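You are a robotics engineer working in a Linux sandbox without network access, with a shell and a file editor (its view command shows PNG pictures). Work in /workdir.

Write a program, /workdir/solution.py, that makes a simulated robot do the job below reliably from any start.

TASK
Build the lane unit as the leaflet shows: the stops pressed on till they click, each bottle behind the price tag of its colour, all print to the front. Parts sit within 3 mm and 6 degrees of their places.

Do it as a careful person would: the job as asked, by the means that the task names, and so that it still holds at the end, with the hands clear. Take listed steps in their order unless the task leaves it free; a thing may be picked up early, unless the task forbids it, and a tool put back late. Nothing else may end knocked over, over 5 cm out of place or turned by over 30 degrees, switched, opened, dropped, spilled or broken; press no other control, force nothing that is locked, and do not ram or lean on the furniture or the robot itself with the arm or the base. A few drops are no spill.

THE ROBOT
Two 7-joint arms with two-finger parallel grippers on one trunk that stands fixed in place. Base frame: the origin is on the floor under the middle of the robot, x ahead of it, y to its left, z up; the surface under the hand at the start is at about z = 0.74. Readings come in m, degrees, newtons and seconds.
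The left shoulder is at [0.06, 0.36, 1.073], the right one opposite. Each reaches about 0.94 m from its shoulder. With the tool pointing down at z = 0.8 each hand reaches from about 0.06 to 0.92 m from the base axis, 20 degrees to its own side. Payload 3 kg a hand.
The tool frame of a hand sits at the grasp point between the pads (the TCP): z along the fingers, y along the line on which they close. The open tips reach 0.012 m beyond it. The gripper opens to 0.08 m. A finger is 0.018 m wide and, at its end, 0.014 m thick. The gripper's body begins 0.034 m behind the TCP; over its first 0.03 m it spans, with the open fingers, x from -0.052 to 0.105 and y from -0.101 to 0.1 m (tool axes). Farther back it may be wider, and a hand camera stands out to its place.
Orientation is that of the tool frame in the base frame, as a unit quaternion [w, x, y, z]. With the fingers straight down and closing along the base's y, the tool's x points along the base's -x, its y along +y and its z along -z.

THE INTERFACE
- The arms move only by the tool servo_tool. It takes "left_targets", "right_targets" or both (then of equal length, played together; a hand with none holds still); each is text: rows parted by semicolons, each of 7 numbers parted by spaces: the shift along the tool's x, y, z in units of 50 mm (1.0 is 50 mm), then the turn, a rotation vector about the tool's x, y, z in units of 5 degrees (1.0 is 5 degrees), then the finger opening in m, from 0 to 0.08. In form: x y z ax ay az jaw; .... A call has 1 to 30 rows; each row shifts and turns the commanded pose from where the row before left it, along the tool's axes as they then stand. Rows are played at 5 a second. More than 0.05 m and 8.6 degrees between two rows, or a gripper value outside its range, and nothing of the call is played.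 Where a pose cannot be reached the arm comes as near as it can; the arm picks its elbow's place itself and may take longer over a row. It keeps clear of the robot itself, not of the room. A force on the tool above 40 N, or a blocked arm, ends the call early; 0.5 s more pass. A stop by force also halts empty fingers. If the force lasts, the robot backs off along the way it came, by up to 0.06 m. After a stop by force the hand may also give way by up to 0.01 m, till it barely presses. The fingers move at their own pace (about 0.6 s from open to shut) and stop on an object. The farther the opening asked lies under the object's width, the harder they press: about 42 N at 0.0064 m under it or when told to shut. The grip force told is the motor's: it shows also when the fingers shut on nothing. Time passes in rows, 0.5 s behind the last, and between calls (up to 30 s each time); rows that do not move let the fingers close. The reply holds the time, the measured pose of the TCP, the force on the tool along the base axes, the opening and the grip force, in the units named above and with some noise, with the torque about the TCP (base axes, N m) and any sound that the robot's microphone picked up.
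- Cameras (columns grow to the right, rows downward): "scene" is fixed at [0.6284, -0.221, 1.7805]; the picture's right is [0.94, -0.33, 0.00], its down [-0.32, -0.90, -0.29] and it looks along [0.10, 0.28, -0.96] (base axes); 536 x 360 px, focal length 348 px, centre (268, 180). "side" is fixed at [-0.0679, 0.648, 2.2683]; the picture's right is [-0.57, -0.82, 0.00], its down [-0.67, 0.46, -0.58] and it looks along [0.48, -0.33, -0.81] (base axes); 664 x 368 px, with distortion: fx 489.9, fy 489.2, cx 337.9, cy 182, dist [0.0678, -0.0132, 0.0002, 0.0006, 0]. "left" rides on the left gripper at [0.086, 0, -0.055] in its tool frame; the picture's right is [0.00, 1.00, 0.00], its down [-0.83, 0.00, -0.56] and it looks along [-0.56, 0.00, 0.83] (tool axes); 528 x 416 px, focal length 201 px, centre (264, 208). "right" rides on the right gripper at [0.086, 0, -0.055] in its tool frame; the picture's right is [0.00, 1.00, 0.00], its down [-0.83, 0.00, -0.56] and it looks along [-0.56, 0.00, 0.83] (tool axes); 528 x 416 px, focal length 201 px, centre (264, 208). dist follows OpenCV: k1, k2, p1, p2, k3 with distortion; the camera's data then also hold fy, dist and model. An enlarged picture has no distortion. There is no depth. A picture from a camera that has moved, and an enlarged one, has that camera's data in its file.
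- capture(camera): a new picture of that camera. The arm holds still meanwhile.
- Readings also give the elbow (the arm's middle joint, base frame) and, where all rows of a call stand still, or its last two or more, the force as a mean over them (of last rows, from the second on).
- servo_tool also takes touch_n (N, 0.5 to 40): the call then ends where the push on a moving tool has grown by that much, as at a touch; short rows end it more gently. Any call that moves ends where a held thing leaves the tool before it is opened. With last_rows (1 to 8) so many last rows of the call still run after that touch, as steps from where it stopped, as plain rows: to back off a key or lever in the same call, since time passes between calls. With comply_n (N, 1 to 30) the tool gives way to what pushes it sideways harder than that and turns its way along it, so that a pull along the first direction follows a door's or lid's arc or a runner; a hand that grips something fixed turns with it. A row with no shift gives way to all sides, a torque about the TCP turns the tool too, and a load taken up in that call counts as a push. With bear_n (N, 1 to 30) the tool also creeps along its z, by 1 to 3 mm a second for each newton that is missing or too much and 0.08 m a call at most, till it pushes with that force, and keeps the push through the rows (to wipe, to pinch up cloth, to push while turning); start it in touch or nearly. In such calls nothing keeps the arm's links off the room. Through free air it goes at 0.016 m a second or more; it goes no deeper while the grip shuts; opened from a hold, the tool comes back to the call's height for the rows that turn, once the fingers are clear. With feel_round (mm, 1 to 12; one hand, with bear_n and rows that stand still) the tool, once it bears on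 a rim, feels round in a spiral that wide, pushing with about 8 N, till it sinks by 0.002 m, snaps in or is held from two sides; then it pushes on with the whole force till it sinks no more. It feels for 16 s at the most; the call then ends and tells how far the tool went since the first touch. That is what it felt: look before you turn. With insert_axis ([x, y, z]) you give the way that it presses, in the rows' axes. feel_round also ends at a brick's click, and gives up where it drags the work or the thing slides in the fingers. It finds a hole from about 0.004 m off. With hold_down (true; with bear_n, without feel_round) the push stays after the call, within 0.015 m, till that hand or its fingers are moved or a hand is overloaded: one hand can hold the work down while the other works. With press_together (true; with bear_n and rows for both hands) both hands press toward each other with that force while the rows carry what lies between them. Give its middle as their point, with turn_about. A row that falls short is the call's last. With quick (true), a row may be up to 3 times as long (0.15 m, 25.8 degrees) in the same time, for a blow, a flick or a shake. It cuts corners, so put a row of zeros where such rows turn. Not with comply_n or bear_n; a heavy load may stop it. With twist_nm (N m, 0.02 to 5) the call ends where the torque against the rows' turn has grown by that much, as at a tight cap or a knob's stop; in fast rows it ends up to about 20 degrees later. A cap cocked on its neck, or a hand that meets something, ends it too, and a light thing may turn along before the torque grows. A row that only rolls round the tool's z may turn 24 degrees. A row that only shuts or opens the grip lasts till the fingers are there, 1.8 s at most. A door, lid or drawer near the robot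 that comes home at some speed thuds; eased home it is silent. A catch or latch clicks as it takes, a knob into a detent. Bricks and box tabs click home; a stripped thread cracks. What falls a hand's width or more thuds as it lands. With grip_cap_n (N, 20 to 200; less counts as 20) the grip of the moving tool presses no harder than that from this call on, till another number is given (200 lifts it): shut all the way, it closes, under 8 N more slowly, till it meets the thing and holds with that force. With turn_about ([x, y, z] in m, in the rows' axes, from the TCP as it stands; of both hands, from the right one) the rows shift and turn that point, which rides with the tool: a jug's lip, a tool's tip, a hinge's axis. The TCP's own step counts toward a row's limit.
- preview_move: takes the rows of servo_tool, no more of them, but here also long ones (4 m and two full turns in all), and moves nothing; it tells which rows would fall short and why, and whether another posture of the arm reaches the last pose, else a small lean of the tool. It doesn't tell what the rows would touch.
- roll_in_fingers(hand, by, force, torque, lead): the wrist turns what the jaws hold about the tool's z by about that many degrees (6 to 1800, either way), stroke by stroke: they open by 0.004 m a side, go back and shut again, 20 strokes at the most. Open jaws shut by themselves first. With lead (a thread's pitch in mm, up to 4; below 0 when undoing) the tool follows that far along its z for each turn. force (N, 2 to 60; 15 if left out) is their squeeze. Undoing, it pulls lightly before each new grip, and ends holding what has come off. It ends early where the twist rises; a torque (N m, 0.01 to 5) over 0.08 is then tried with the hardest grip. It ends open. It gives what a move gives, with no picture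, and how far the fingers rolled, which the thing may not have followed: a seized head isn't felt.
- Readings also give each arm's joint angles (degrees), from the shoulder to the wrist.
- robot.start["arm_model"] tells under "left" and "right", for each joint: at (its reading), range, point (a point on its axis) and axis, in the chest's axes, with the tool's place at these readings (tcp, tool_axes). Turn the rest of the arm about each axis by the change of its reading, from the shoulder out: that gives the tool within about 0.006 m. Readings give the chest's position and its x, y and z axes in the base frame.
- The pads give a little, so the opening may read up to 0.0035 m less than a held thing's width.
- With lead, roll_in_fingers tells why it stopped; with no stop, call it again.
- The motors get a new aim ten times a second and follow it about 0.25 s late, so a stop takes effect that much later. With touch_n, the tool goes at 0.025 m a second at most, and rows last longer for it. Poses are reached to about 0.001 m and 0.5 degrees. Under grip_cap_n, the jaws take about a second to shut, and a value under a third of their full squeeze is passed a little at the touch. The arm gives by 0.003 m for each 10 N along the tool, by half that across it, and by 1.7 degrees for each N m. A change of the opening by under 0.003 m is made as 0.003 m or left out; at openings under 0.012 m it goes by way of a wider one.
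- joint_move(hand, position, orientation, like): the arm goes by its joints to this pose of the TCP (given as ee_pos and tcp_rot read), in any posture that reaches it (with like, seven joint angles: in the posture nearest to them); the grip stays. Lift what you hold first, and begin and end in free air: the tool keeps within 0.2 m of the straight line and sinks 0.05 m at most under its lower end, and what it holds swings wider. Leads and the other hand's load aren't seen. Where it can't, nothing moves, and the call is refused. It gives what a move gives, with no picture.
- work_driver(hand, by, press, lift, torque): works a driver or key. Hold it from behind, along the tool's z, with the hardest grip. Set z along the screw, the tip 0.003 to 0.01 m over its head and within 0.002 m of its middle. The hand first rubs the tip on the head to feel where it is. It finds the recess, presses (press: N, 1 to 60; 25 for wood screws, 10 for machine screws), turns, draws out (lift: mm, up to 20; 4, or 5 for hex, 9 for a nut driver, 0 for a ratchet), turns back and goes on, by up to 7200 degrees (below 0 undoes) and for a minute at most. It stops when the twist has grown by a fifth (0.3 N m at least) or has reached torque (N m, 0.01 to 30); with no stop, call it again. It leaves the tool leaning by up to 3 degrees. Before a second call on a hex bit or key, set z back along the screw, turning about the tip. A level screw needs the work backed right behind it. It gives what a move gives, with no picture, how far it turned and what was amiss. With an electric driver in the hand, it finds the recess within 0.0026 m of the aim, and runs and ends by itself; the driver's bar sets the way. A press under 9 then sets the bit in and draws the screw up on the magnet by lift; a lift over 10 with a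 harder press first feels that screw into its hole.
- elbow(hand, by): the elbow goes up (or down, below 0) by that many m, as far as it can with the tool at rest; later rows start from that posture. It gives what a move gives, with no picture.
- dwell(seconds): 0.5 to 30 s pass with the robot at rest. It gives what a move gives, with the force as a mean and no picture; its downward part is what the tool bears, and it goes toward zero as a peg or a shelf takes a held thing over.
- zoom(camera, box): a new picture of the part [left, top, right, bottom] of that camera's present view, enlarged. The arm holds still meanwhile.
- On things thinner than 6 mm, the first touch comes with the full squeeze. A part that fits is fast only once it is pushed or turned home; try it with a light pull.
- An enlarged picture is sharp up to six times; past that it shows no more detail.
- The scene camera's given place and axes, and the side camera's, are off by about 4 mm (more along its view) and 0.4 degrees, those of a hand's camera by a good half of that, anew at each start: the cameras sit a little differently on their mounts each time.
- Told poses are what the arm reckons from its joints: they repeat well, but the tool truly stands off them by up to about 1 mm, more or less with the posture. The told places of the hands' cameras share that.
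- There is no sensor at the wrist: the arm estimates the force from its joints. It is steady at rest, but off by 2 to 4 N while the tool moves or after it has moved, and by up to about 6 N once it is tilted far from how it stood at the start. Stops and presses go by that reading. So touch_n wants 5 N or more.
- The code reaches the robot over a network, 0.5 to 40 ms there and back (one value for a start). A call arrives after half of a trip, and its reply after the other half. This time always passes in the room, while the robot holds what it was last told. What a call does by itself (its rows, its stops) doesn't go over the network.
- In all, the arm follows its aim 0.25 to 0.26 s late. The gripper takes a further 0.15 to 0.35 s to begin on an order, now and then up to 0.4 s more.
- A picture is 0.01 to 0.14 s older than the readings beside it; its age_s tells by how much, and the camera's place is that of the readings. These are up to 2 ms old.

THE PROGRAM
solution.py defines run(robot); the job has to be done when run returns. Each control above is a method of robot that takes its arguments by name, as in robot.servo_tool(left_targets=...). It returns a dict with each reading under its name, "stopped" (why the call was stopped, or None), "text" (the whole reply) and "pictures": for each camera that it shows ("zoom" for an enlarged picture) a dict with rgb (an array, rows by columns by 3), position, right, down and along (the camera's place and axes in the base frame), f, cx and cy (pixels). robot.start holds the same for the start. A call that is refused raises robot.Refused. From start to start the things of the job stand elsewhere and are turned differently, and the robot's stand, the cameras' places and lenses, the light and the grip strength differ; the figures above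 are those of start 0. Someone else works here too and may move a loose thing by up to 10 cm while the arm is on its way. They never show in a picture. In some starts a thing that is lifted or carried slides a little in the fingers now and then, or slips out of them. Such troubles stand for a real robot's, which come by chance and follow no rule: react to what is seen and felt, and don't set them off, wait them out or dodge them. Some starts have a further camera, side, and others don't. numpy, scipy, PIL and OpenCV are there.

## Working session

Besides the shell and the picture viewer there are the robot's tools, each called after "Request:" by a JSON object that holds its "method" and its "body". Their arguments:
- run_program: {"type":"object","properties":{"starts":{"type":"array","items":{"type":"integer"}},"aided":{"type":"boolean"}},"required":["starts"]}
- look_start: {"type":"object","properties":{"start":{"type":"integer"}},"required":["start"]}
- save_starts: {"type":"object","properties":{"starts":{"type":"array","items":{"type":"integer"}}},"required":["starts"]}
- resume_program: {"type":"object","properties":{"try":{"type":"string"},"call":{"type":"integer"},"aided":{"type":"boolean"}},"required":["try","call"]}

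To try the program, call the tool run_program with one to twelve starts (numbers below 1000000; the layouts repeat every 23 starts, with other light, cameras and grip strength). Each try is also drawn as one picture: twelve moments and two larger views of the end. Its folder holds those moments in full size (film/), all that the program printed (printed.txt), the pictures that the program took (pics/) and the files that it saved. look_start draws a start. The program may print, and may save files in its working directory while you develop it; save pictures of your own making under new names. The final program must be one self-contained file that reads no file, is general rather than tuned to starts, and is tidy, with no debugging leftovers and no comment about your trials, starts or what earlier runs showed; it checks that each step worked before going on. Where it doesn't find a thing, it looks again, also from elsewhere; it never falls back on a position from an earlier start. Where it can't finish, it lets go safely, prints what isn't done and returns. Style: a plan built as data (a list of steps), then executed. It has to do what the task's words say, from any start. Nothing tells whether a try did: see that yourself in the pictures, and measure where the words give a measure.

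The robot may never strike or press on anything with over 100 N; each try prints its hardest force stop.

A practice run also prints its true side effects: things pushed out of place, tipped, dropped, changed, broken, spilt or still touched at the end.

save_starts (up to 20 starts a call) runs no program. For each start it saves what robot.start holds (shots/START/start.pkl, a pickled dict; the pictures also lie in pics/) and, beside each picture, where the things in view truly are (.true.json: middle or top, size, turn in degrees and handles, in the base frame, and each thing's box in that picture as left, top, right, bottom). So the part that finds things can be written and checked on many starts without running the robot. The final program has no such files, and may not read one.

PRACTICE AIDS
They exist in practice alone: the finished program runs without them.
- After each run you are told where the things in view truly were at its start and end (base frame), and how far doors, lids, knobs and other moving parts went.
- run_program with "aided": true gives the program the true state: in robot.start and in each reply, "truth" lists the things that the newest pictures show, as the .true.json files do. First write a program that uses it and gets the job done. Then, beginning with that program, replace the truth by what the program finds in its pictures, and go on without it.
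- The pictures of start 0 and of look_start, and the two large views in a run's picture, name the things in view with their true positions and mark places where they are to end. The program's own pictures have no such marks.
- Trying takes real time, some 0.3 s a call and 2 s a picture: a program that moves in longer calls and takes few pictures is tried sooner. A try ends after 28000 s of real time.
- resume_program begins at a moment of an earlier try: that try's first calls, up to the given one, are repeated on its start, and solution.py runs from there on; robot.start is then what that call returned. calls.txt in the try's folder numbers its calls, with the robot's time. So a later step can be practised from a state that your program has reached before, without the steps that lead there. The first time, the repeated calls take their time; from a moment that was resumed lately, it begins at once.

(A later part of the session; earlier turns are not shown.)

```bash
cd /workdir; cat src/c_vision.py src/d_scene.py
```

```text
# ---------------------------------------------------------------- pictures

def camera_pose(data):
    T = shift(1000 * np.asarray(data["position"]))
    T[:3, :3] = Rotation.from_matrix(np.array([data[axis] for axis in ("right", "down", "along")]).T).as_matrix()
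    return T


def tones(rgb):
    log = np.log(np.maximum(rgb, 0) + 4)
    return np.stack([log.mean(-1), log[..., 0] - log[..., 1], log[..., 2] - log[..., 1]], axis=-1)


class Picture:
    def __init__(self, data, pose, hands=(), table_tone=None):
        self.rgb = cv2.GaussianBlur(data["rgb"].astype(np.float32), (0, 0), 0.7)
        self.size = np.array(self.rgb.shape[1::-1])
        self.f, self.centre = data["f"], np.array([data["cx"], data["cy"]])
        self.pose, self.hands, self.table_tone = pose, list(hands), table_tone
        self.masks = {}

    @property
    def eye(self):
        return self.pose[:3, 3]

    def pixels(self, points):
        local = (points - self.eye) @ self.pose[:3, :3]
        return local[..., :2] / np.maximum(local[..., 2:], 1.0) * self.f + self.centre

    def grain(self, points):
        """The size of a pixel at these points."""
        return np.maximum((points - self.eye) @ self.pose[:3, 2], 1.0) / self.f

    def at_height(self, pixels, z):
        ray = np.insert((pixels - self.centre) / self.f, 2, 1.0, axis=-1) @ self.pose[:3, :3].T
        return self.eye + ray * (z - self.eye[2]) / np.minimum(ray[..., 2:], -1e-3)

    def sample(self, image, points):
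        uv = (self.pixels(points) - 0.5).astype(np.float32).reshape(len(points), -1, 2)
        values = cv2.remap(image, uv, None, cv2.INTER_LINEAR, borderMode=cv2.BORDER_REPLICATE)
        return values.reshape(points.shape[:-1] + image.shape[2:])

    def shows(self, points, others=()):
        """Which points lie in the picture with neither a hand nor one of the other things before them."""
        uv = self.pixels(points)
        seen = np.all((uv > 3) & (uv < self.size - 3), axis=1)
        blinds = [(shape, pose, 1.5) for shape, pose in self.hands] + [(t.shape, t.pose, 0.0) for t in others]
        for shape, pose, grow in blinds:
            back = inv(pose)
            eye, local = apply(back, self.eye), apply(back, points)
            ray = unit(local - eye)
            near = seen & (np.linalg.norm(np.cross(ray, shape.middle - eye), axis=1) < shape.extent + 2)
            if near.any():
                hidden = shape.hides(eye, local[near], grow)
                seen[near] = ~hidden[:, shape.gaps(eye[None])[0] > 10].any(axis=1)
        return seen

    def mask(self, colour):
        """How well each pixel has this colour, from 0 to 1."""
        if colour not in self.masks:
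            tone = tones(self.rgb) - self.table_tone
            low, high = np.array(COLOURS[colour]).T
            inside = np.minimum((tone - low) / (0.06 + 0.5 * np.abs(low)), (high - tone) / (0.06 + 0.3 * np.abs(high)))
            self.masks[colour] = np.clip(0.5 + inside.min(axis=-1), 0, 1).astype(np.float32)
        return self.masks[colour]

    def covered(self, shapes):
        """The pixels that these shapes cover."""
        mask = np.zeros(self.size[::-1], np.uint8)
        for shape, pose in shapes:
            for solid in shape.solids:
                corners = apply(pose, solid.corners)
                if np.min((corners - self.eye) @ self.pose[:3, 2]) > 10:
                    hull = cv2.convexHull(self.pixels(corners).astype(np.int32))
                    cv2.polylines(cv2.fillConvexPoly(mask, hull, 1), [hull], True, 1, 4)
        return mask > 0

    def blobs(self, thing, others):
        """Middles and areas of the patches of a thing's colour that no hand or other thing accounts for."""
        mask = ((self.mask(thing.colour) > 0.5) & ~self.covered(self.hands + bodies(others))).astype(np.uint8)
        mask = cv2.morphologyEx(mask, cv2.MORPH_OPEN, np.ones((2, 2), np.uint8))
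        _, _, stats, middles = cv2.connectedComponentsWithStats(cv2.dilate(mask, np.ones((3, 3), np.uint8)))
        return middles[1:], stats[1:, cv2.CC_STAT_AREA]

    def evidence(self, thing, others):
        """How much each pixel speaks for (up to 1) or against (down to -1) the thing being there."""
        gain = 2 * self.mask(thing.colour) - 1
        gain[self.covered(bodies(t for t in others if t.kind not in (BASE, LEAFLET))) & (gain < 0)] *= 0.4
        gain[self.covered(bodies(t for t in others if t.kind is LEAFLET)) & (gain > 0)] *= 0.6
        gain[self.covered(self.hands + bodies(t for t in others if t.colour == thing.colour))] = 0
        gain[[0, -1]], gain[:, [0, -1]] = 0, 0
        return gain


def outline(picture, thing, pose, others=(), outer=False):
    """A thing's visible contour: points, normals, directions and the length that each point stands for."""
    shape, eye = thing.shape, apply(inv(pose), picture.eye)
    index, points, normals = shape.contour(eye)
    keep = picture.shows(apply(pose, points), others) & (points[:, 2] > thing.sunk - 1)
    if outer:
        beyond = points + 1.5 * normals
        keep &= shape.printed[index] | ~shape.hides(eye, 2 * beyond - eye).any(axis=1)
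        if thing.kind is BOTTLE:
            keep &= shape.owner[index] == 0
    R = pose[:3, :3].T
    return apply(pose, points[keep]), normals[keep] @ R, shape.tangents[index[keep]] @ R, shape.span[index[keep]]


def likeness(pictures, thing, pose, others=(), shifts=np.zeros((1, 3)), margin=0.0):
    """For each shift of the pose, the length of contour with the thing's colour only inside; and the whole length."""
    matched, length = np.zeros(len(shifts)), 0.0
    for picture in pictures:
        points, normals, _, spans = outline(picture, thing, pose, others, outer=True)
        if len(points):
            step = np.maximum(1.2 * picture.grain(points), max(margin, 1.0))[:, None] * normals
            mask, points = picture.mask(thing.colour), points + shifts[:, None]
            matched += (picture.sample(mask, points - step) - picture.sample(mask, points + step)) @ spans
            length += spans.sum()
    return matched, length


def search(pictures, thing, poses, shifts, others=(), margin=0.0):
    """Each pose at its best shift, with its evidence; the best first."""
    trials = []
    for pose in poses:
        matched, length = likeness(pictures, thing, pose, others, shifts, margin)
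        trials.append((matched.max() - 0.15 * length, shift(shifts[matched.argmax()]) @ pose))
    return sorted(trials, key=lambda trial: -trial[0])


def tumble(pictures, gains, kind, places):
    """Poses in any attitude near these places, by how much evidence their silhouettes cover; the best first."""
    random, shape = np.random.default_rng(0), kind.shape
    points, normals = (values[kind.plain()][:200] for values in shape.skin)

    def rated(R, middles):
        middles[:, 2] = np.maximum(middles[:, 2], TABLE - (R[:, 2] @ (shape.corners - shape.middle).T).min(1))
        spots, outward = (points - shape.middle) @ R.mT + middles[:, None], normals @ R.mT
        facing = [np.einsum("nkd,nd->nk", outward, unit(picture.eye - middles)) for picture in pictures]
        return np.sum([p.sample(gain, spots) for p, gain in zip(pictures, gains)] * np.maximum(facing, 0), axis=(0, 2))

    R, middles = Rotation.random(2000, rng=random).as_matrix(), random.choice(places, 2000)
    scores = rated(R, middles)
    for count, rounds, size in ((2000, 3, 25), (600, 12, 15), (200, 30, 8), (60, 60, 3)):
        R, middles, scores = (values[np.argsort(-scores)[:count]] for values in (R, middles, scores))
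        for _ in range(rounds):
            steps = random.normal(0, size, (count, 6)) * random.random((count, 1))
            turned = Rotation.from_rotvec(steps[:, :3], degrees=True).as_matrix() @ R
            moved = middles + steps[:, 3:] * shape.extent / 80
            better = (new := rated(turned, moved)) > scores
            R[better], middles[better], scores[better] = turned[better], moved[better], new[better]
    return [shift(middles[k]) @ turn(Rotation.from_matrix(R[k]).as_rotvec(degrees=True)) @ shift(-shape.middle)
            for k in np.argsort(-scores)]


def grid(reach, step, a=X, b=Y):
    line = np.arange(-reach, reach + step / 2, step)
    return np.array([u * a + v * b for u, v in product(line, line)])


def edge_offsets(picture, points, normals, tangents, reach, strength, image):
    """How far along each normal the clearest edge lies, and how clear it is."""
    step = 0.5 * picture.grain(points)
    count = int(np.clip(reach / np.median(step), 3, 60))
    ticks = np.arange(-count - 2, count + 3)
    beside = np.array([-2, 0, 2])[:, None] * (step[:, None] * tangents)[:, None, None]
    across = ticks[:, None, None] * (step[:, None] * normals)[:, None, None]
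    profile = picture.sample(image, points[:, None, None] + across + beside).mean(axis=2)
    slope, trust = strength(profile[:, :-2], profile[:, 2:])
    before, here, after = slope[:, :-2], slope[:, 1:-1], slope[:, 2:]
    peaks = np.where((here >= before) & (here > after) & (here > 0), (slope * trust)[:, 1:-1], 0.0)
    pick = np.arange(len(points)), np.argmax(peaks * np.exp(-2 * (ticks[2:-2] / count) ** 2), axis=1)
    fine = 0.5 * (before - after)[pick] / np.minimum((before - 2 * here + after)[pick], -1e-6)
    return (ticks[2:-2][pick[1]] + np.clip(fine, -1, 1)) * step, peaks[pick]


def thing_edges(picture, thing, others, reach, rough):
    """Contour points, their normals, the offsets of the edges seen there, how clear those are, and lengths."""
    points, normals, tangents, spans = outline(picture, thing, thing.pose, others, outer=rough)
    if not len(points):
        return points, normals, spans, spans, spans

    def strength(inner, outer):
        fall = inner - outer
        if rough:
            return 6 * fall[..., 3], 1.0
        expected = ((tones(inner[..., :3]) - tones(outer[..., :3])) @ thing.kind.contrast > 0) | (fall[..., 3] > 0.1)
        return np.linalg.norm(fall[..., :3], axis=-1) / 8, np.where(expected, 1.0, 0.2)

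    image = np.dstack([picture.rgb, picture.mask(thing.colour)])
    offsets, clear = edge_offsets(picture, points, normals, tangents, reach, strength, image)
    return points, normals, offsets, np.clip(clear - 0.2, 0, 1), spans


def edge_support(pictures, thing, others):
    """How much of a thing's contour lies on edges in the pictures; and how much of it is in view."""
    matched, length = 0.0, 0.0
    for picture in pictures:
        points, _, offsets, clear, spans = thing_edges(picture, thing, others, 1.5, False)
        matched += np.sum(spans * clear * np.exp(-(offsets / (0.4 + 0.6 * picture.grain(points))) ** 2))
        length += spans.sum()
    return np.array([matched, length])


def support(pictures, thing, others):
    """The same by edges and by colour."""
    matched, length = likeness(pictures, thing, thing.pose, others)
    return (edge_support(pictures, thing, others) + [matched[0], length]) / 2


class Freedom:
    """Lets the pose of a thing or picture move about a hinge frame, by about so many mm and degrees."""

    def __init__(self, item, hinge, sigma, riders=()):
        self.item, self.hinge, self.sigma, self.riders = item, hinge, np.array(sigma, float), riders
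        self.start, self.change = item.pose, np.zeros(6)

    def rates(self, points, normals):
        normals = normals @ self.hinge[:3, :3]
        return np.hstack([normals, np.radians(np.cross(apply(inv(self.hinge), points), normals))])

    def move(self, change):
        self.change = change
        self.item.pose = self.hinge @ shift(change[:3]) @ turn(change[3:]) @ inv(self.hinge) @ self.start
        for rider in self.riders:
            rider.pose = self.item.pose @ rider.seat


def adjust(freedoms, rates, offsets, weights, scale):
    """One robust least-squares step of all freedoms."""
    prior = np.concatenate([f.sigma for f in freedoms]) ** -2.0
    now = np.concatenate([f.change for f in freedoms])
    step = np.zeros(len(now))
    for widen in (3, 2, 1.5, 1, 1):
        weighted = rates.T * (weights / (1 + ((offsets - rates @ step) / (scale * widen)) ** 2) ** 2)
        step = np.linalg.solve(weighted @ rates + np.diag(prior), weighted @ offsets - prior * now)
    for freedom, change in zip(freedoms, (now + step).reshape(-1, 6)):
        freedom.move(change)


def fit(freedoms, pictures, scene, reaches=(2.0, 1.2, 0.8), rough=False):
    """Moves things and cameras till the things' contours lie on the edges in the pictures."""
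    things = [(f, thing) for f in freedoms if isinstance(f.item, Thing) for thing in (f.item, *f.riders)]
    for reach in reaches:
        rows = []
        for (own, thing), picture in product(things, pictures):
            others = [t for t in scene if t is not thing]
            points, normals, offsets, clear, spans = thing_edges(picture, thing, others, reach, rough)
            weights = clear * spans / 6 / (0.15 + 0.4 * picture.grain(points)) ** 2
            rates = [f.rates(points, normals) * (int(f is own) - int(f.item is picture)) for f in freedoms]
            rows.append(np.column_stack([*rates, offsets, weights, reach / 2 + 0.4 * picture.grain(points)]))
        rows = np.vstack(rows)
        adjust(freedoms, rows[:, :-3], *rows[:, -3:].T)


def calibrate(picture, opening):
    """Corrects a hand camera's pose in its tool frame by the fingers that it sees."""
    points, tangents, light = finger_lines(opening)
    signed = light.any(axis=1)
    freedom = Freedom(picture, picture.pose, (1.5, 1.5, 3.0, 0.25, 0.25, 0.25))

    def strength(inner, outer):
        rise = (outer - inner).mean(axis=-1)
        return np.where(signed[:, None], rise, np.abs(rise)), 1.0

    for reach in (6, 4, 3, 2, 1, 0.6, 0.5):
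        normals = unit(np.cross(tangents, points - picture.eye))
        normals *= np.where(np.sum(normals * light, axis=1) < 0, -1, 1)[:, None]
        offsets, clear = edge_offsets(picture, points, normals, tangents, reach, strength, picture.rgb)
        weights = np.clip(clear / 4 - 0.3, 0, 1) / max(0.12, reach / 6) ** 2
        adjust([freedom], -freedom.rates(points, normals), offsets, weights, reach / 2)
    return np.mean((np.abs(offsets) < 0.2) & (weights > 0))


# ---------------------------------------------------------------- what stands where

def on_table(shape, pose, height=0.0):
    return raised(pose, TABLE + height - apply(pose, shape.corners)[:, 2].min())


def laid_flat(shape, pose):
    """The nearest pose in which a shape stands or lies on the table."""
    return on_table(shape, levelled(pose @ shift(shape.middle)) @ shift(-shape.middle))


def near_places(place):
    """A part's place, and how it may stand there if it is not quite home."""
    faults = [np.eye(4), shift(5 * Z), shift(10 * Z), *(turn(axis, 3.5) for axis in (X, -X, Y, -Y))]
    return [place @ fault for fault in faults]


def in_place(part, place):
    if part.pose is None or np.any(np.abs(apply(part.pose - place, part.shape.middle)) > (4, 3, 3)):
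        return False
    fault = rotvec(inv(place) @ part.pose)
    return np.hypot(*fault[:2]) < (1.5 if part.kind is BOARD else 3.5) and abs(fault[2]) < 5


def freedom_of(thing, slack):
    """A resting thing may only slide and spin; any other may move every way."""
    held_back = 0.02 if thing.resting else slack
    return Freedom(thing, shift(thing.middle), (slack, slack, held_back, held_back, held_back, slack))


class Scene:
    """The things on the table, as the pictures have shown them."""

    def __init__(self):
        self.base, self.leaflet = Thing(BASE, "slate"), Thing(LEAFLET, "white")
        self.parts = [Thing(BOARD, "teal"), Thing(FENCE, "pale blue"),
                      *(Thing(kind, colour) for kind in (BOTTLE, TAG) for colour in ("orange", "yellow", "green")),
                      *(Thing(STOP, "black") for _ in LANES), *(Thing(DIVIDER, "white") for _ in SLOTS)]
        self.racks = {}
        self.top = np.zeros((0, 2), np.float32)

    def known(self, *but):
        for part in self.parts:
            if part.seat is not None:
                part.pose = None if self.base.pose is None else self.base.pose @ part.seat
        things = (self.base, self.leaflet, *self.racks.values(), *self.parts)
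        return [thing for thing in things if thing.pose is not None and thing not in but]

    def obstacles(self, *but):
        return bodies(self.known(*but))

    def note_racks(self):
        self.racks |= {part: Thing(part.kind.holder, "table", part.pose) for part in self.parts if part.sunk}

    def find_top(self, picture):
        """Adds what a picture shows of the table top to its outline."""
        spots = grid(900, 10) + [300, 0, TABLE]
        bare = picture.shows(spots) & (picture.sample(picture.mask("table"), spots) > 0.5)
        side = round(np.sqrt(len(spots)))
        bare = cv2.morphologyEx(bare.reshape(side, side).astype(np.uint8), cv2.MORPH_OPEN, np.ones((3, 3), np.uint8))
        patches = cv2.connectedComponents(bare)[1].ravel()
        if patches.any():
            largest = spots[patches == 1 + np.bincount(patches)[1:].argmax(), :2].astype(np.float32)
            self.top = cv2.convexHull(np.vstack([self.top, largest]))[:, 0]

    def margin(self, where):
        """How far a place lies from the edge of the table."""
        return cv2.pointPolygonTest(self.top, (float(where[0]), float(where[1])), True) if len(self.top) else 0.0

    def find_leaflet(self, pictures):
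        behind = self.base.pose[:3, 3] + 230 * X
        poses = [shift(behind + y * Y) @ turn(Z, yaw) for y, yaw in product((-200, 0, 200), range(-36, 37, 4))]
        score, pose = search(pictures, self.leaflet, poses, grid(144, 12), self.known(self.leaflet), 9)[0]
        if score > 100:
            self.leaflet.pose = pose
            fit([freedom_of(self.leaflet, 10)], pictures, self.known(), (12, 8, 5), rough=True)

    def seeds(self, thing, pictures, others):
        """Places on the table where a patch of the right colour and size is unaccounted for."""
        sides = np.sort(thing.shape.high - thing.shape.low)
        found = []
        for picture in pictures:
            for pixel, area in zip(*picture.blobs(thing, others)):
                where = picture.at_height(pixel, TABLE + min(thing.shape.middle[2], 75))
                area = area * picture.grain(where) ** 2
                if 0.4 * min(sides[0], 26) * sides[1] < area < 4 * sides[1] * sides[2] and self.margin(where) > 0:
                    found.append((area, where))
        return [where for _, where in sorted(found, key=lambda item: -item[0])[:6]]

    def standing(self, thing, pictures, others):
        """Likely poses of a thing that rests as it comes."""
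        shape, trials = thing.shape, []
        reach = 12 + shape.extent / 4
        step = max(2.5, reach / 8)
        for where, rest in product(self.seeds(thing, pictures, others), (np.eye(4), *thing.kind.rests)):
            poses = [on_table(shape, shift(where) @ turn(Z, yaw) @ rest @ shift(-shape.middle),
                              RACK_FLOOR if thing.sunk else 0) for yaw in range(-90, 270, 10)]
            trials += search(pictures, thing, poses, grid(reach, step), others, 0.5 * step)
        return distinct((pose for _, pose in sorted(trials, key=lambda trial: -trial[0])), 6)

    def fallen(self, thing, pictures, others):
        """Likely poses, in any attitude, of a part around the place where it was lost."""
        gains = [picture.evidence(thing, others) for picture in pictures]
        ground = [spot for spot in grid(300, 6) + [*thing.was[:2, 3], TABLE] if self.margin(spot) > 0]
        spots = np.reshape(ground, (-1, 1, 3)) + np.outer(np.arange(2, 50 + thing.shape.extent / 2, 6), Z)
        votes = sum(picture.sample(gain, spots) for picture, gain in zip(pictures, gains))
        if votes.max() < 0.5:
            return []
        return distinct(tumble(pictures, gains, thing.kind, spots[votes > 0.7 * votes.max()]), 6)

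    def judge(self, thing, pictures, pose, rough):
        """Fits a thing from this pose on; gives the merit of the result, and that pose."""
        thing.pose = pose
        others = self.known(thing)
        if rough:
            fit([freedom_of(thing, 10)], pictures, others, (6, 4, 2.5), rough=True)
        fit([freedom_of(thing, 3)], pictures, others, (2.5, 2.0, 1.2, 0.8))
        matched, length = support(pictures, thing, self.known(thing))
        gap = min(clearance(thing.shape, thing.pose, self.obstacles(thing)), thing.corners[:, 2].min() - TABLE)
        doubt = 0.35 - 0.05 * (thing.resting + (not rough)) + 0.03 * max(abs(gap) - 2, 0) * (not thing.sunk)
        return (matched - doubt * length if length > 2.5 * thing.shape.extent else -np.inf), thing.pose

    def share(self, thing, pictures):
        """How much of a thing's visible contour the pictures bear out."""
        matched, length = support(pictures, thing, self.known(thing))
        return matched / max(length, 1)

    def find(self, thing, pictures, hints=()):
        """Looks for a thing at the hints and all over the pictures; tells how well they bear out the best place."""
        before, thing.pose, rack = thing.pose, None, self.racks.get(thing)
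        thing.sunk = thing.kind.rack if rack is None and thing.was is None else 0.0
        others = self.known(thing)
        guesses = self.standing(thing, pictures, others)
        if thing.was is not None and thing.kind.grips:
            guesses += [thing.was, *self.fallen(thing, pictures, others)]
        trials = [self.judge(thing, pictures, pose, True) for pose in guesses]
        hints = [pose for pose in (*hints, before, rack and rack.pose) if pose is not None]
        hints += [laid_flat(thing.shape, pose) for _, pose in trials if not thing.sunk]
        trials += [self.judge(thing, pictures, pose, False) for pose in hints]
        merit, thing.pose = max(trials, key=lambda trial: trial[0], default=(0, None))
        if merit <= 0:
            thing.pose = None
            thing.lose()
            return 0.0
        if before is None or angle(before, thing.pose) > 30:
            thing.faced = False
        self.face(thing, pictures, next(pose for pose in (before, thing.was, np.eye(4)) if pose is not None))
        share, flat = self.share(thing, pictures), laid_flat(thing.shape, thing.pose)
        if (not thing.sunk and angle(thing.pose, flat) < 15 and distance(thing.pose, flat) < 8
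                and clearance(thing.shape, flat, self.obstacles(thing)) > 4):
            thing.pose = flat
        return share

    def seek(self, thing, pictures, expected):
        """Looks further for a thing that shows badly where it is expected; unless it is there, it counts as lost."""
        thing.pose = thing.was = expected
        if self.find(thing, pictures) and distance(thing.pose, expected) > 6:
            thing.pose = expected
            thing.lose()

    def check(self, thing, pictures):
        """Makes sure that a thing in view is where it was, or finds where it is now."""
        before = thing.pose
        merit, thing.pose = max((self.judge(thing, pictures, before, rough) for rough in (False, True)),
                                key=lambda trial: trial[0])
        if merit == -np.inf:
            thing.pose = before
        elif self.share(thing, pictures) < 0.45:
            self.seek(thing, pictures, before)
        else:
            self.face(thing, pictures, before)
            self.note_racks()

    def face(self, thing, pictures, like):
        """Tells by its print and cap which way round a part is; in doubt, it is like this pose."""
        kind, others = thing.kind, self.known(thing)
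        points, normals = kind.shape.skin
        spots, outward, agreement = apply(thing.pose, points), normals @ thing.pose[:3, :3].T, 0.0
        for picture in pictures:
            facing = np.sum(outward * unit(picture.eye - spots), axis=1)
            seen = picture.shows(spots, others) & (facing > 0.2) & (points[:, 2] > thing.sunk)
            agreement += (picture.sample(picture.mask(thing.colour), spots) - 0.8) * facing * seen
        turns = [turn_about(kind.shape.middle, 180 * axis) for axis in (0 * Z, *kind.twins)
                 if axis[2] or not axis.any() or thing.was is not None]
        scores = np.array([agreement @ kind.plain(turned) for turned in turns])
        likely = [thing.pose @ turned for turned, score in zip(turns, scores) if score > scores.max() - 4]
        thing.pose = min(likely, key=lambda pose: angle(pose, like))
        thing.faced |= len(likely) == 1 or not any(kind.label)

    def register(self, pictures):
        """Fits the base with its parts to the pictures, and the second camera to the first; gives these freedoms."""
        base, cameras, trials = self.base, [picture.pose for picture in pictures], []
        riders = [part for part in self.parts if part.seat is not None and part.kind is not BOTTLE]
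        expected = on_table(base.shape, levelled(base.pose))
        for offset in sorted(grid(5, 5), key=np.linalg.norm):
            base.pose = shift(offset) @ expected
            freedoms = [Freedom(base, shift(base.middle), (2, 2, 0.7, 0.1, 0.1, 1), riders)]
            for picture, picture.pose, slack in zip(pictures, cameras, (0.1, 1.0)):
                freedoms.append(Freedom(picture, picture.tool, (slack, slack, slack, 0.2, 0.2, 0.2)))
            fit(freedoms, pictures, self.known(), (3.0, 2.0, 1.5, 1.0))
            matched, length = sum(edge_support(pictures, thing, self.known(thing)) for thing in (base, *riders))
            trials.append((matched / max(length, 300) - 0.08 * offset.any(), freedoms))
            if trials[0][0] > 0.52:
                break
        share, freedoms = max(trials, key=lambda trial: trial[0])
        for freedom in freedoms:
            freedom.move(freedom.change * (share > 0.4))
        return freedoms if share > 0.4 else None

    def in_hand(self, thing, pictures, freedoms=()):
        """Fits a held part, which may have slid between the pads."""
        tool, expected, others = pictures[0].tool, thing.pose, self.known(thing)
        pivots = [tool @ turn(Y, pivot) @ inv(tool) @ expected for pivot in range(-30, 31, 5)]
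        slid = search(pictures, thing, pivots, grid(20, 2, tool[:3, 0], tool[:3, 2]), others)
        trials = []
        for thing.pose, bonus in ((expected, 0.08), (expected, 0.0), (slid[0][1], 0.0), (slid[1][1], 0.0)):
            if not bonus:
                fit([Freedom(thing, tool, thing.kind.play)], pictures, others, (4, 2.5), rough=True)
            fit([Freedom(thing, tool, thing.kind.play)], pictures, others, (2.5, 1.5, 1.0))
            matched, length = support(pictures, thing, others)
            trials.append((matched - (0.3 - bonus) * length, thing.pose))
        thing.pose = max(trials, key=lambda trial: trial[0])[1]
        self.face(thing, pictures, expected)
        fit([*freedoms, Freedom(thing, tool, thing.kind.play)], pictures, self.known(), (1.0, 0.7, 0.6))

    def sits(self, part, pictures):
        """Tells whether a part that was built in is in its place; one that stands high or leans is loose again."""
        seat, place, trials = part.seat, self.base.pose @ part.seat, []
        if support(pictures, part, self.known(part))[1] < 2.5 * part.shape.extent:
            return True
        part.seat = None
        for rank, pose in enumerate(near_places(place)):
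            self.judge(part, pictures, pose, False)
            trials.append((self.share(part, pictures) - 0.12 * bool(rank), part.pose))
        share, part.pose = max(trials, key=lambda trial: trial[0])
        self.face(part, pictures, place)
        if share < 0.36:
            self.seek(part, pictures, place)
        if in_place(part, place):
            part.seat = seat
        return part.seat is not None
```

```bash
cd /workdir; cat src/e_arm.py src/h_steps.py
```

```text
# ---------------------------------------------------------------- one arm and its camera

DOWN = turn(Y, 180)
MOUNT = shift(86, 0, -55) @ turn(Y, -34.22) @ turn(Z, 90)
WRIST, WRIST_OFFSET, REACH = 207.0, 88.0, 715.0


class Trouble(Exception):
    """A step did not go as planned."""


class Blocked(Trouble):
    """A hand cannot get where it should."""


class Arm:
    def __init__(self, robot, name):
        self.robot, self.name, self.side = robot, name, 1 if name == "left" else -1
        model = robot.start["arm_model"][name]
        self.shoulder = 1000 * (np.array(robot.start["chest position"]) + model["point"][0])
        self.twists, self.easy_joints = np.add(model["range"][-1], (12, -12)), list(model["at"])
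        self.load, self.grip, self.width = None, None, 0.0      # the held part, its pose in the tool frame, its width
        self.clicked = self.fell_short = False
        self.read(robot.start)
        self.jaw = round(self.opening)
        self.told_mount = inv(self.pose) @ camera_pose(robot.start["pictures"][name])
        self.told_mount[:3, :3] = MOUNT[:3, :3]
        self.mount, self.table_tone, self.other = MOUNT, None, None
        self.aside = shift(600, self.side * 450, 1030) @ DOWN

    def read(self, reply):
        w, x, y, z = reply[f"{self.name}_tcp_rot"]
        self.pose = shift(1000 * np.array(reply[f"{self.name}_ee_pos"]))
        self.pose[:3, :3] = Rotation.from_quat([x, y, z, w]).as_matrix()
        self.opening, self.joints = 1000 * reply[f"{self.name}_opening"], reply[f"{self.name}_joint angles"]
        self.clicked |= any(sound in reply.get("text", "").partition("heard:")[2] for sound in ("snap", "click"))

    def call(self, control, **arguments):
        """Works a control and takes note of what both hands report."""
        reply = control(**arguments)
        self.read(reply)
        self.other.read(reply)
        for arm in (self, self.other):
            if arm.load:
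                arm.load.pose = arm.pose @ arm.grip
                if arm.opening < 0.4 * arm.width or "left the tool" in (reply["stopped"] or ""):
                    arm.load.lose()
                    arm.load = None
                    raise Trouble("the part slipped out of the fingers")
        return reply

    @property
    def hand(self):
        return hand_shape(round(self.opening)), self.pose

    def at(self, pose):
        return distance(self.pose, pose) < 2 and angle(self.pose, pose) < 1

    @property
    def wound(self):
        """Whether the first and third joints have turned far against each other, toward their ends."""
        return max(abs(self.joints[0]), abs(self.joints[2])) > 80

    def unwind(self):
        with suppress(self.robot.Refused):
            self.call(self.robot.joint_move, hand=self.name, position=list(self.pose[:3, 3] / 1000),
                      orientation=list(np.roll(Rotation.from_matrix(self.pose[:3, :3]).as_quat(), 1)),
                      like=self.easy_joints)

    def posture(self, poses):
        """At these tool poses: the wrist's place, its distance from the shoulder, and the last joint's angle."""
        toward = np.einsum("...ji,...j->...i", poses[..., :3, :3], self.shoulder - poses[..., :3, 3])
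        wrist = WRIST_OFFSET * unit(toward * [1, 1, 0]) - WRIST * Z
        twist = self.side * np.degrees(np.arctan2(toward[..., 1], toward[..., 0])) - self.twists.mean()
        return (np.einsum("...ij,...j->...i", poses[..., :3, :3], wrist) + poses[..., :3, 3],
                np.linalg.norm(toward - wrist, axis=-1), (twist + 180) % 360 - 180 + self.twists.mean())

    def strain(self, poses):
        """A price for holding the tool so; infinite where the arm cannot."""
        wrist, stretch, twist = self.posture(poses)
        lean = np.degrees(np.arccos(np.clip(-poses[..., 2, 2], -1, 1)))
        price = (np.maximum(stretch - 660, 0) / 12) ** 2 + 3 * np.maximum(stretch - 710, 0)
        price = price + (lean / 25) ** 2 + (twist / 70) ** 2
        possible = (stretch < REACH) & (stretch > 280) & (twist > self.twists[0]) & (twist < self.twists[1])
        return np.where(possible & (wrist[..., 2] > TABLE + 80) & (lean < 110), price, np.inf)

    @staticmethod
    def rows(path, step, swing=8.0):
        poses = [path[0], *along(path, step, swing)]
        return np.array([[*T[:3, 3], *rotvec(T)] for T in inv(poses[:-1]) @ poses[1:]])

    def targets(self, rows):
        lines = (" ".join(f"{v:.5f}" for v in (*row[:3] / 50, *row[3:] / 5, self.jaw / 1000)) for row in rows)
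        return {f"{self.name}_targets": ";".join(lines)}

    def can_follow(self, path):
        rows = self.rows([self.pose, *path[:-1:len(path) // 12 + 1], path[-1]], 300, 60)
        return "fall short" not in self.robot.preview_move(**self.targets(rows))["text"]

    def play(self, rows, **options):
        """Plays rows of shifts and turns; gives the reason if they were cut short."""
        for first in range(0, len(rows), 30):
            reply = self.call(self.robot.servo_tool, **self.targets(rows[first:first + 30]), **options)
            self.fell_short = "out of reach" in reply["text"]
            if reply["stopped"] or self.fell_short and first + 30 < len(rows):
                return reply["stopped"] or "it fell short"
        return None

    def follow(self, path, step=40.0):
        stopped = self.play(self.rows([self.pose, *path], step))
        if stopped or distance(self.pose, path[-1]) > 15:
            raise Blocked(f"the {self.name} arm did not get there: {stopped or 'it fell short'}")

    def settle(self, goal, tolerance, error=None, tries=6, gain=0.6):
        """Corrects the tool's pose till the error is within the tolerance."""
        for _ in range(tries):
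            if (error() if error else distance(self.pose, goal) + angle(self.pose, goal)) < tolerance:
                return
            self.follow([between(self.pose, goal, gain)], 15)

    def feel(self, goal, force, step=5.0):
        """Moves toward a pose till the tool meets this force; tells whether it did."""
        ahead = unit((goal - self.pose)[:3, 3])
        if self.play(self.rows([self.pose, goal], step), touch_n=force):
            return True
        held_up = (goal - self.pose)[:3, 3] @ ahead > 2.5 and not self.fell_short
        if held_up:
            self.play(self.rows([goal, self.pose], 15))
        return held_up

    def press(self, force):
        """Pushes straight down with this force and eases off."""
        self.feel(raised(self.pose, -0.9 * force), force, 2.5)

    def set_jaw(self, opening):
        self.jaw = round(float(np.clip(opening, 0, 80)))
        self.play(np.zeros((1, 6)))

    def release(self, opening):
        self.load = None
        self.set_jaw(opening)

    def rest(self, seconds=0.5):
        self.call(self.robot.dwell, seconds=seconds)

    def snap(self, box=None):
        if box is None:
            return self.robot.capture(camera=self.name)["pictures"][self.name]
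        return self.robot.zoom(camera=self.name, box=[int(v) for v in box])["pictures"]["zoom"]

    def calibrate(self):
        """Finds from the open fingers how the camera sits on the hand; tells whether that worked."""
        picture = Picture(self.snap((132, 180, 396, 388)), MOUNT)
        if calibrate(picture, self.opening) < 0.6:
            return False
        self.mount = picture.pose
        return True

    def look(self, points=None):
        """A picture from the hand, enlarged to hold just these points."""
        box, view = None, self.robot.start["pictures"][self.name]
        if points is not None:
            whole = Picture(view, self.pose @ self.mount)
            uv = np.clip(whole.pixels(points), 0, whole.size)
            size = whole.size * np.clip(1.1 * np.max(np.ptp(uv, axis=0) / whole.size), 1 / 6, 1)
            corner = np.clip((uv.min(0) + uv.max(0) - size) / 2, 0, whole.size - size)
            box = (*corner, *corner + size)
        data = self.snap(box)
        self.pose = camera_pose(data) @ inv(self.told_mount)
        picture = Picture(data, self.pose @ self.mount, [self.hand, self.other.hand], self.table_tone)
        picture.tool = self.pose
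        return picture


def viewing(target, azimuth, elevation, reach):
    """The tool pose from which its camera sees a point clear of the fingers; azimuth 0 looks ahead."""
    eye = target - reach * apply(turn(Z, azimuth) @ turn(Y, elevation), X)
    return shift(eye) @ turn(Z, azimuth) @ turn(Y, elevation - 65) @ DOWN @ shift(-MOUNT[:3, 3])


# ---------------------------------------------------------------- the job

@dataclass(eq=False)
class Step:
    stage: int               # the leaflet's picture; steps of one stage may come in any order
    name: str
    kind: Kind
    colour: str
    seat: np.ndarray         # the part's pose on the base
    price: float = 0.0       # a higher one lets other steps of the stage go first


def make_plan():
    lanes = list(zip(LANES, LANES.values(), ("green", "yellow", "orange")))
    return [*(Step(2, f"{lane} stop", STOP, "black", shift(8.6, y, FLOOR)) for lane, y, _ in lanes),
            *(Step(3, f"{slot} divider", DIVIDER, "white", shift(13.2, y, FLOOR)) for slot, y in SLOTS.items()),
            *(Step(4, f"{colour} tag", TAG, colour, shift(-67, y, FLOOR), 10 * (y == 0)) for _, y, colour in lanes),
            Step(5, "front fence", FENCE, "pale blue", shift(-41, 0, FLOOR)),
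            *(Step(6, f"{colour} bottle", BOTTLE, colour, shift(-21, y, FLOOR), 10 * (y == 0))
              for _, y, colour in lanes),
            Step(7, "back board", BOARD, "teal", shift(67.5, 0, FLOOR))]


def undone(cell, plan):
    return [step for step in plan if not any(part.seat is step.seat for part in cell.scene.parts)]


def next_up(cell, steps, failures):
    """Of the steps of the earliest stage, the one to do now, with the part for it. Strayed parts go first."""
    options = []
    for step, part in product(steps, [arm.load for arm in cell.arms if arm.load] or cell.scene.parts):
        if step.stage == steps[0].stage and (part.kind, part.colour) == (step.kind, step.colour) and part.seat is None:
            goal = cell.goal(step.kind, step.seat)
            move = part.pose is not None and cell.planner.direct(part, goal)
            price = (move.price if move else 200) + step.price
            if part.was is not None:
                price += min(distance(part.was, goal.pose), 120) - 1000
            options.append((price + 100 * failures[step] + 400 * failures[part], step, part))
    return min(options, key=lambda option: option[0])[1:]


def execute(cell, plan):
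    """Works through the plan till a last look finds every part in its place, or a step keeps failing."""
    failures = Counter()
    for _ in range(3):
        while steps := undone(cell, plan):
            if cell.scene.base.pose is None:
                cell.find_base()
            step, part = next_up(cell, steps, failures)
            try:
                cell.install(part, step.seat)
            except Trouble as trouble:
                print(f"{step.name}: {trouble}")
                failures.update([step, part])
                if failures[step] > 7:
                    return
                with suppress(Trouble):
                    cell.back_off(put_down=failures[step] % 2 == 0 and part.kind is not BOARD)
        cell.inspect()
        if not undone(cell, plan):
            return


def run(robot):
    cell, plan = Cell(robot), make_plan()
    for action in (lambda: (cell.survey(), execute(cell, plan)), lambda: cell.back_off(put_down=True), cell.withdraw):
        try:
            action()
        except (Trouble, robot.Refused) as trouble:
            print(trouble)
    left = [step.name for step in undone(cell, plan)]
    print(f"Not done: {', '.join(left)}." if left else "The lane unit is built.")
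```

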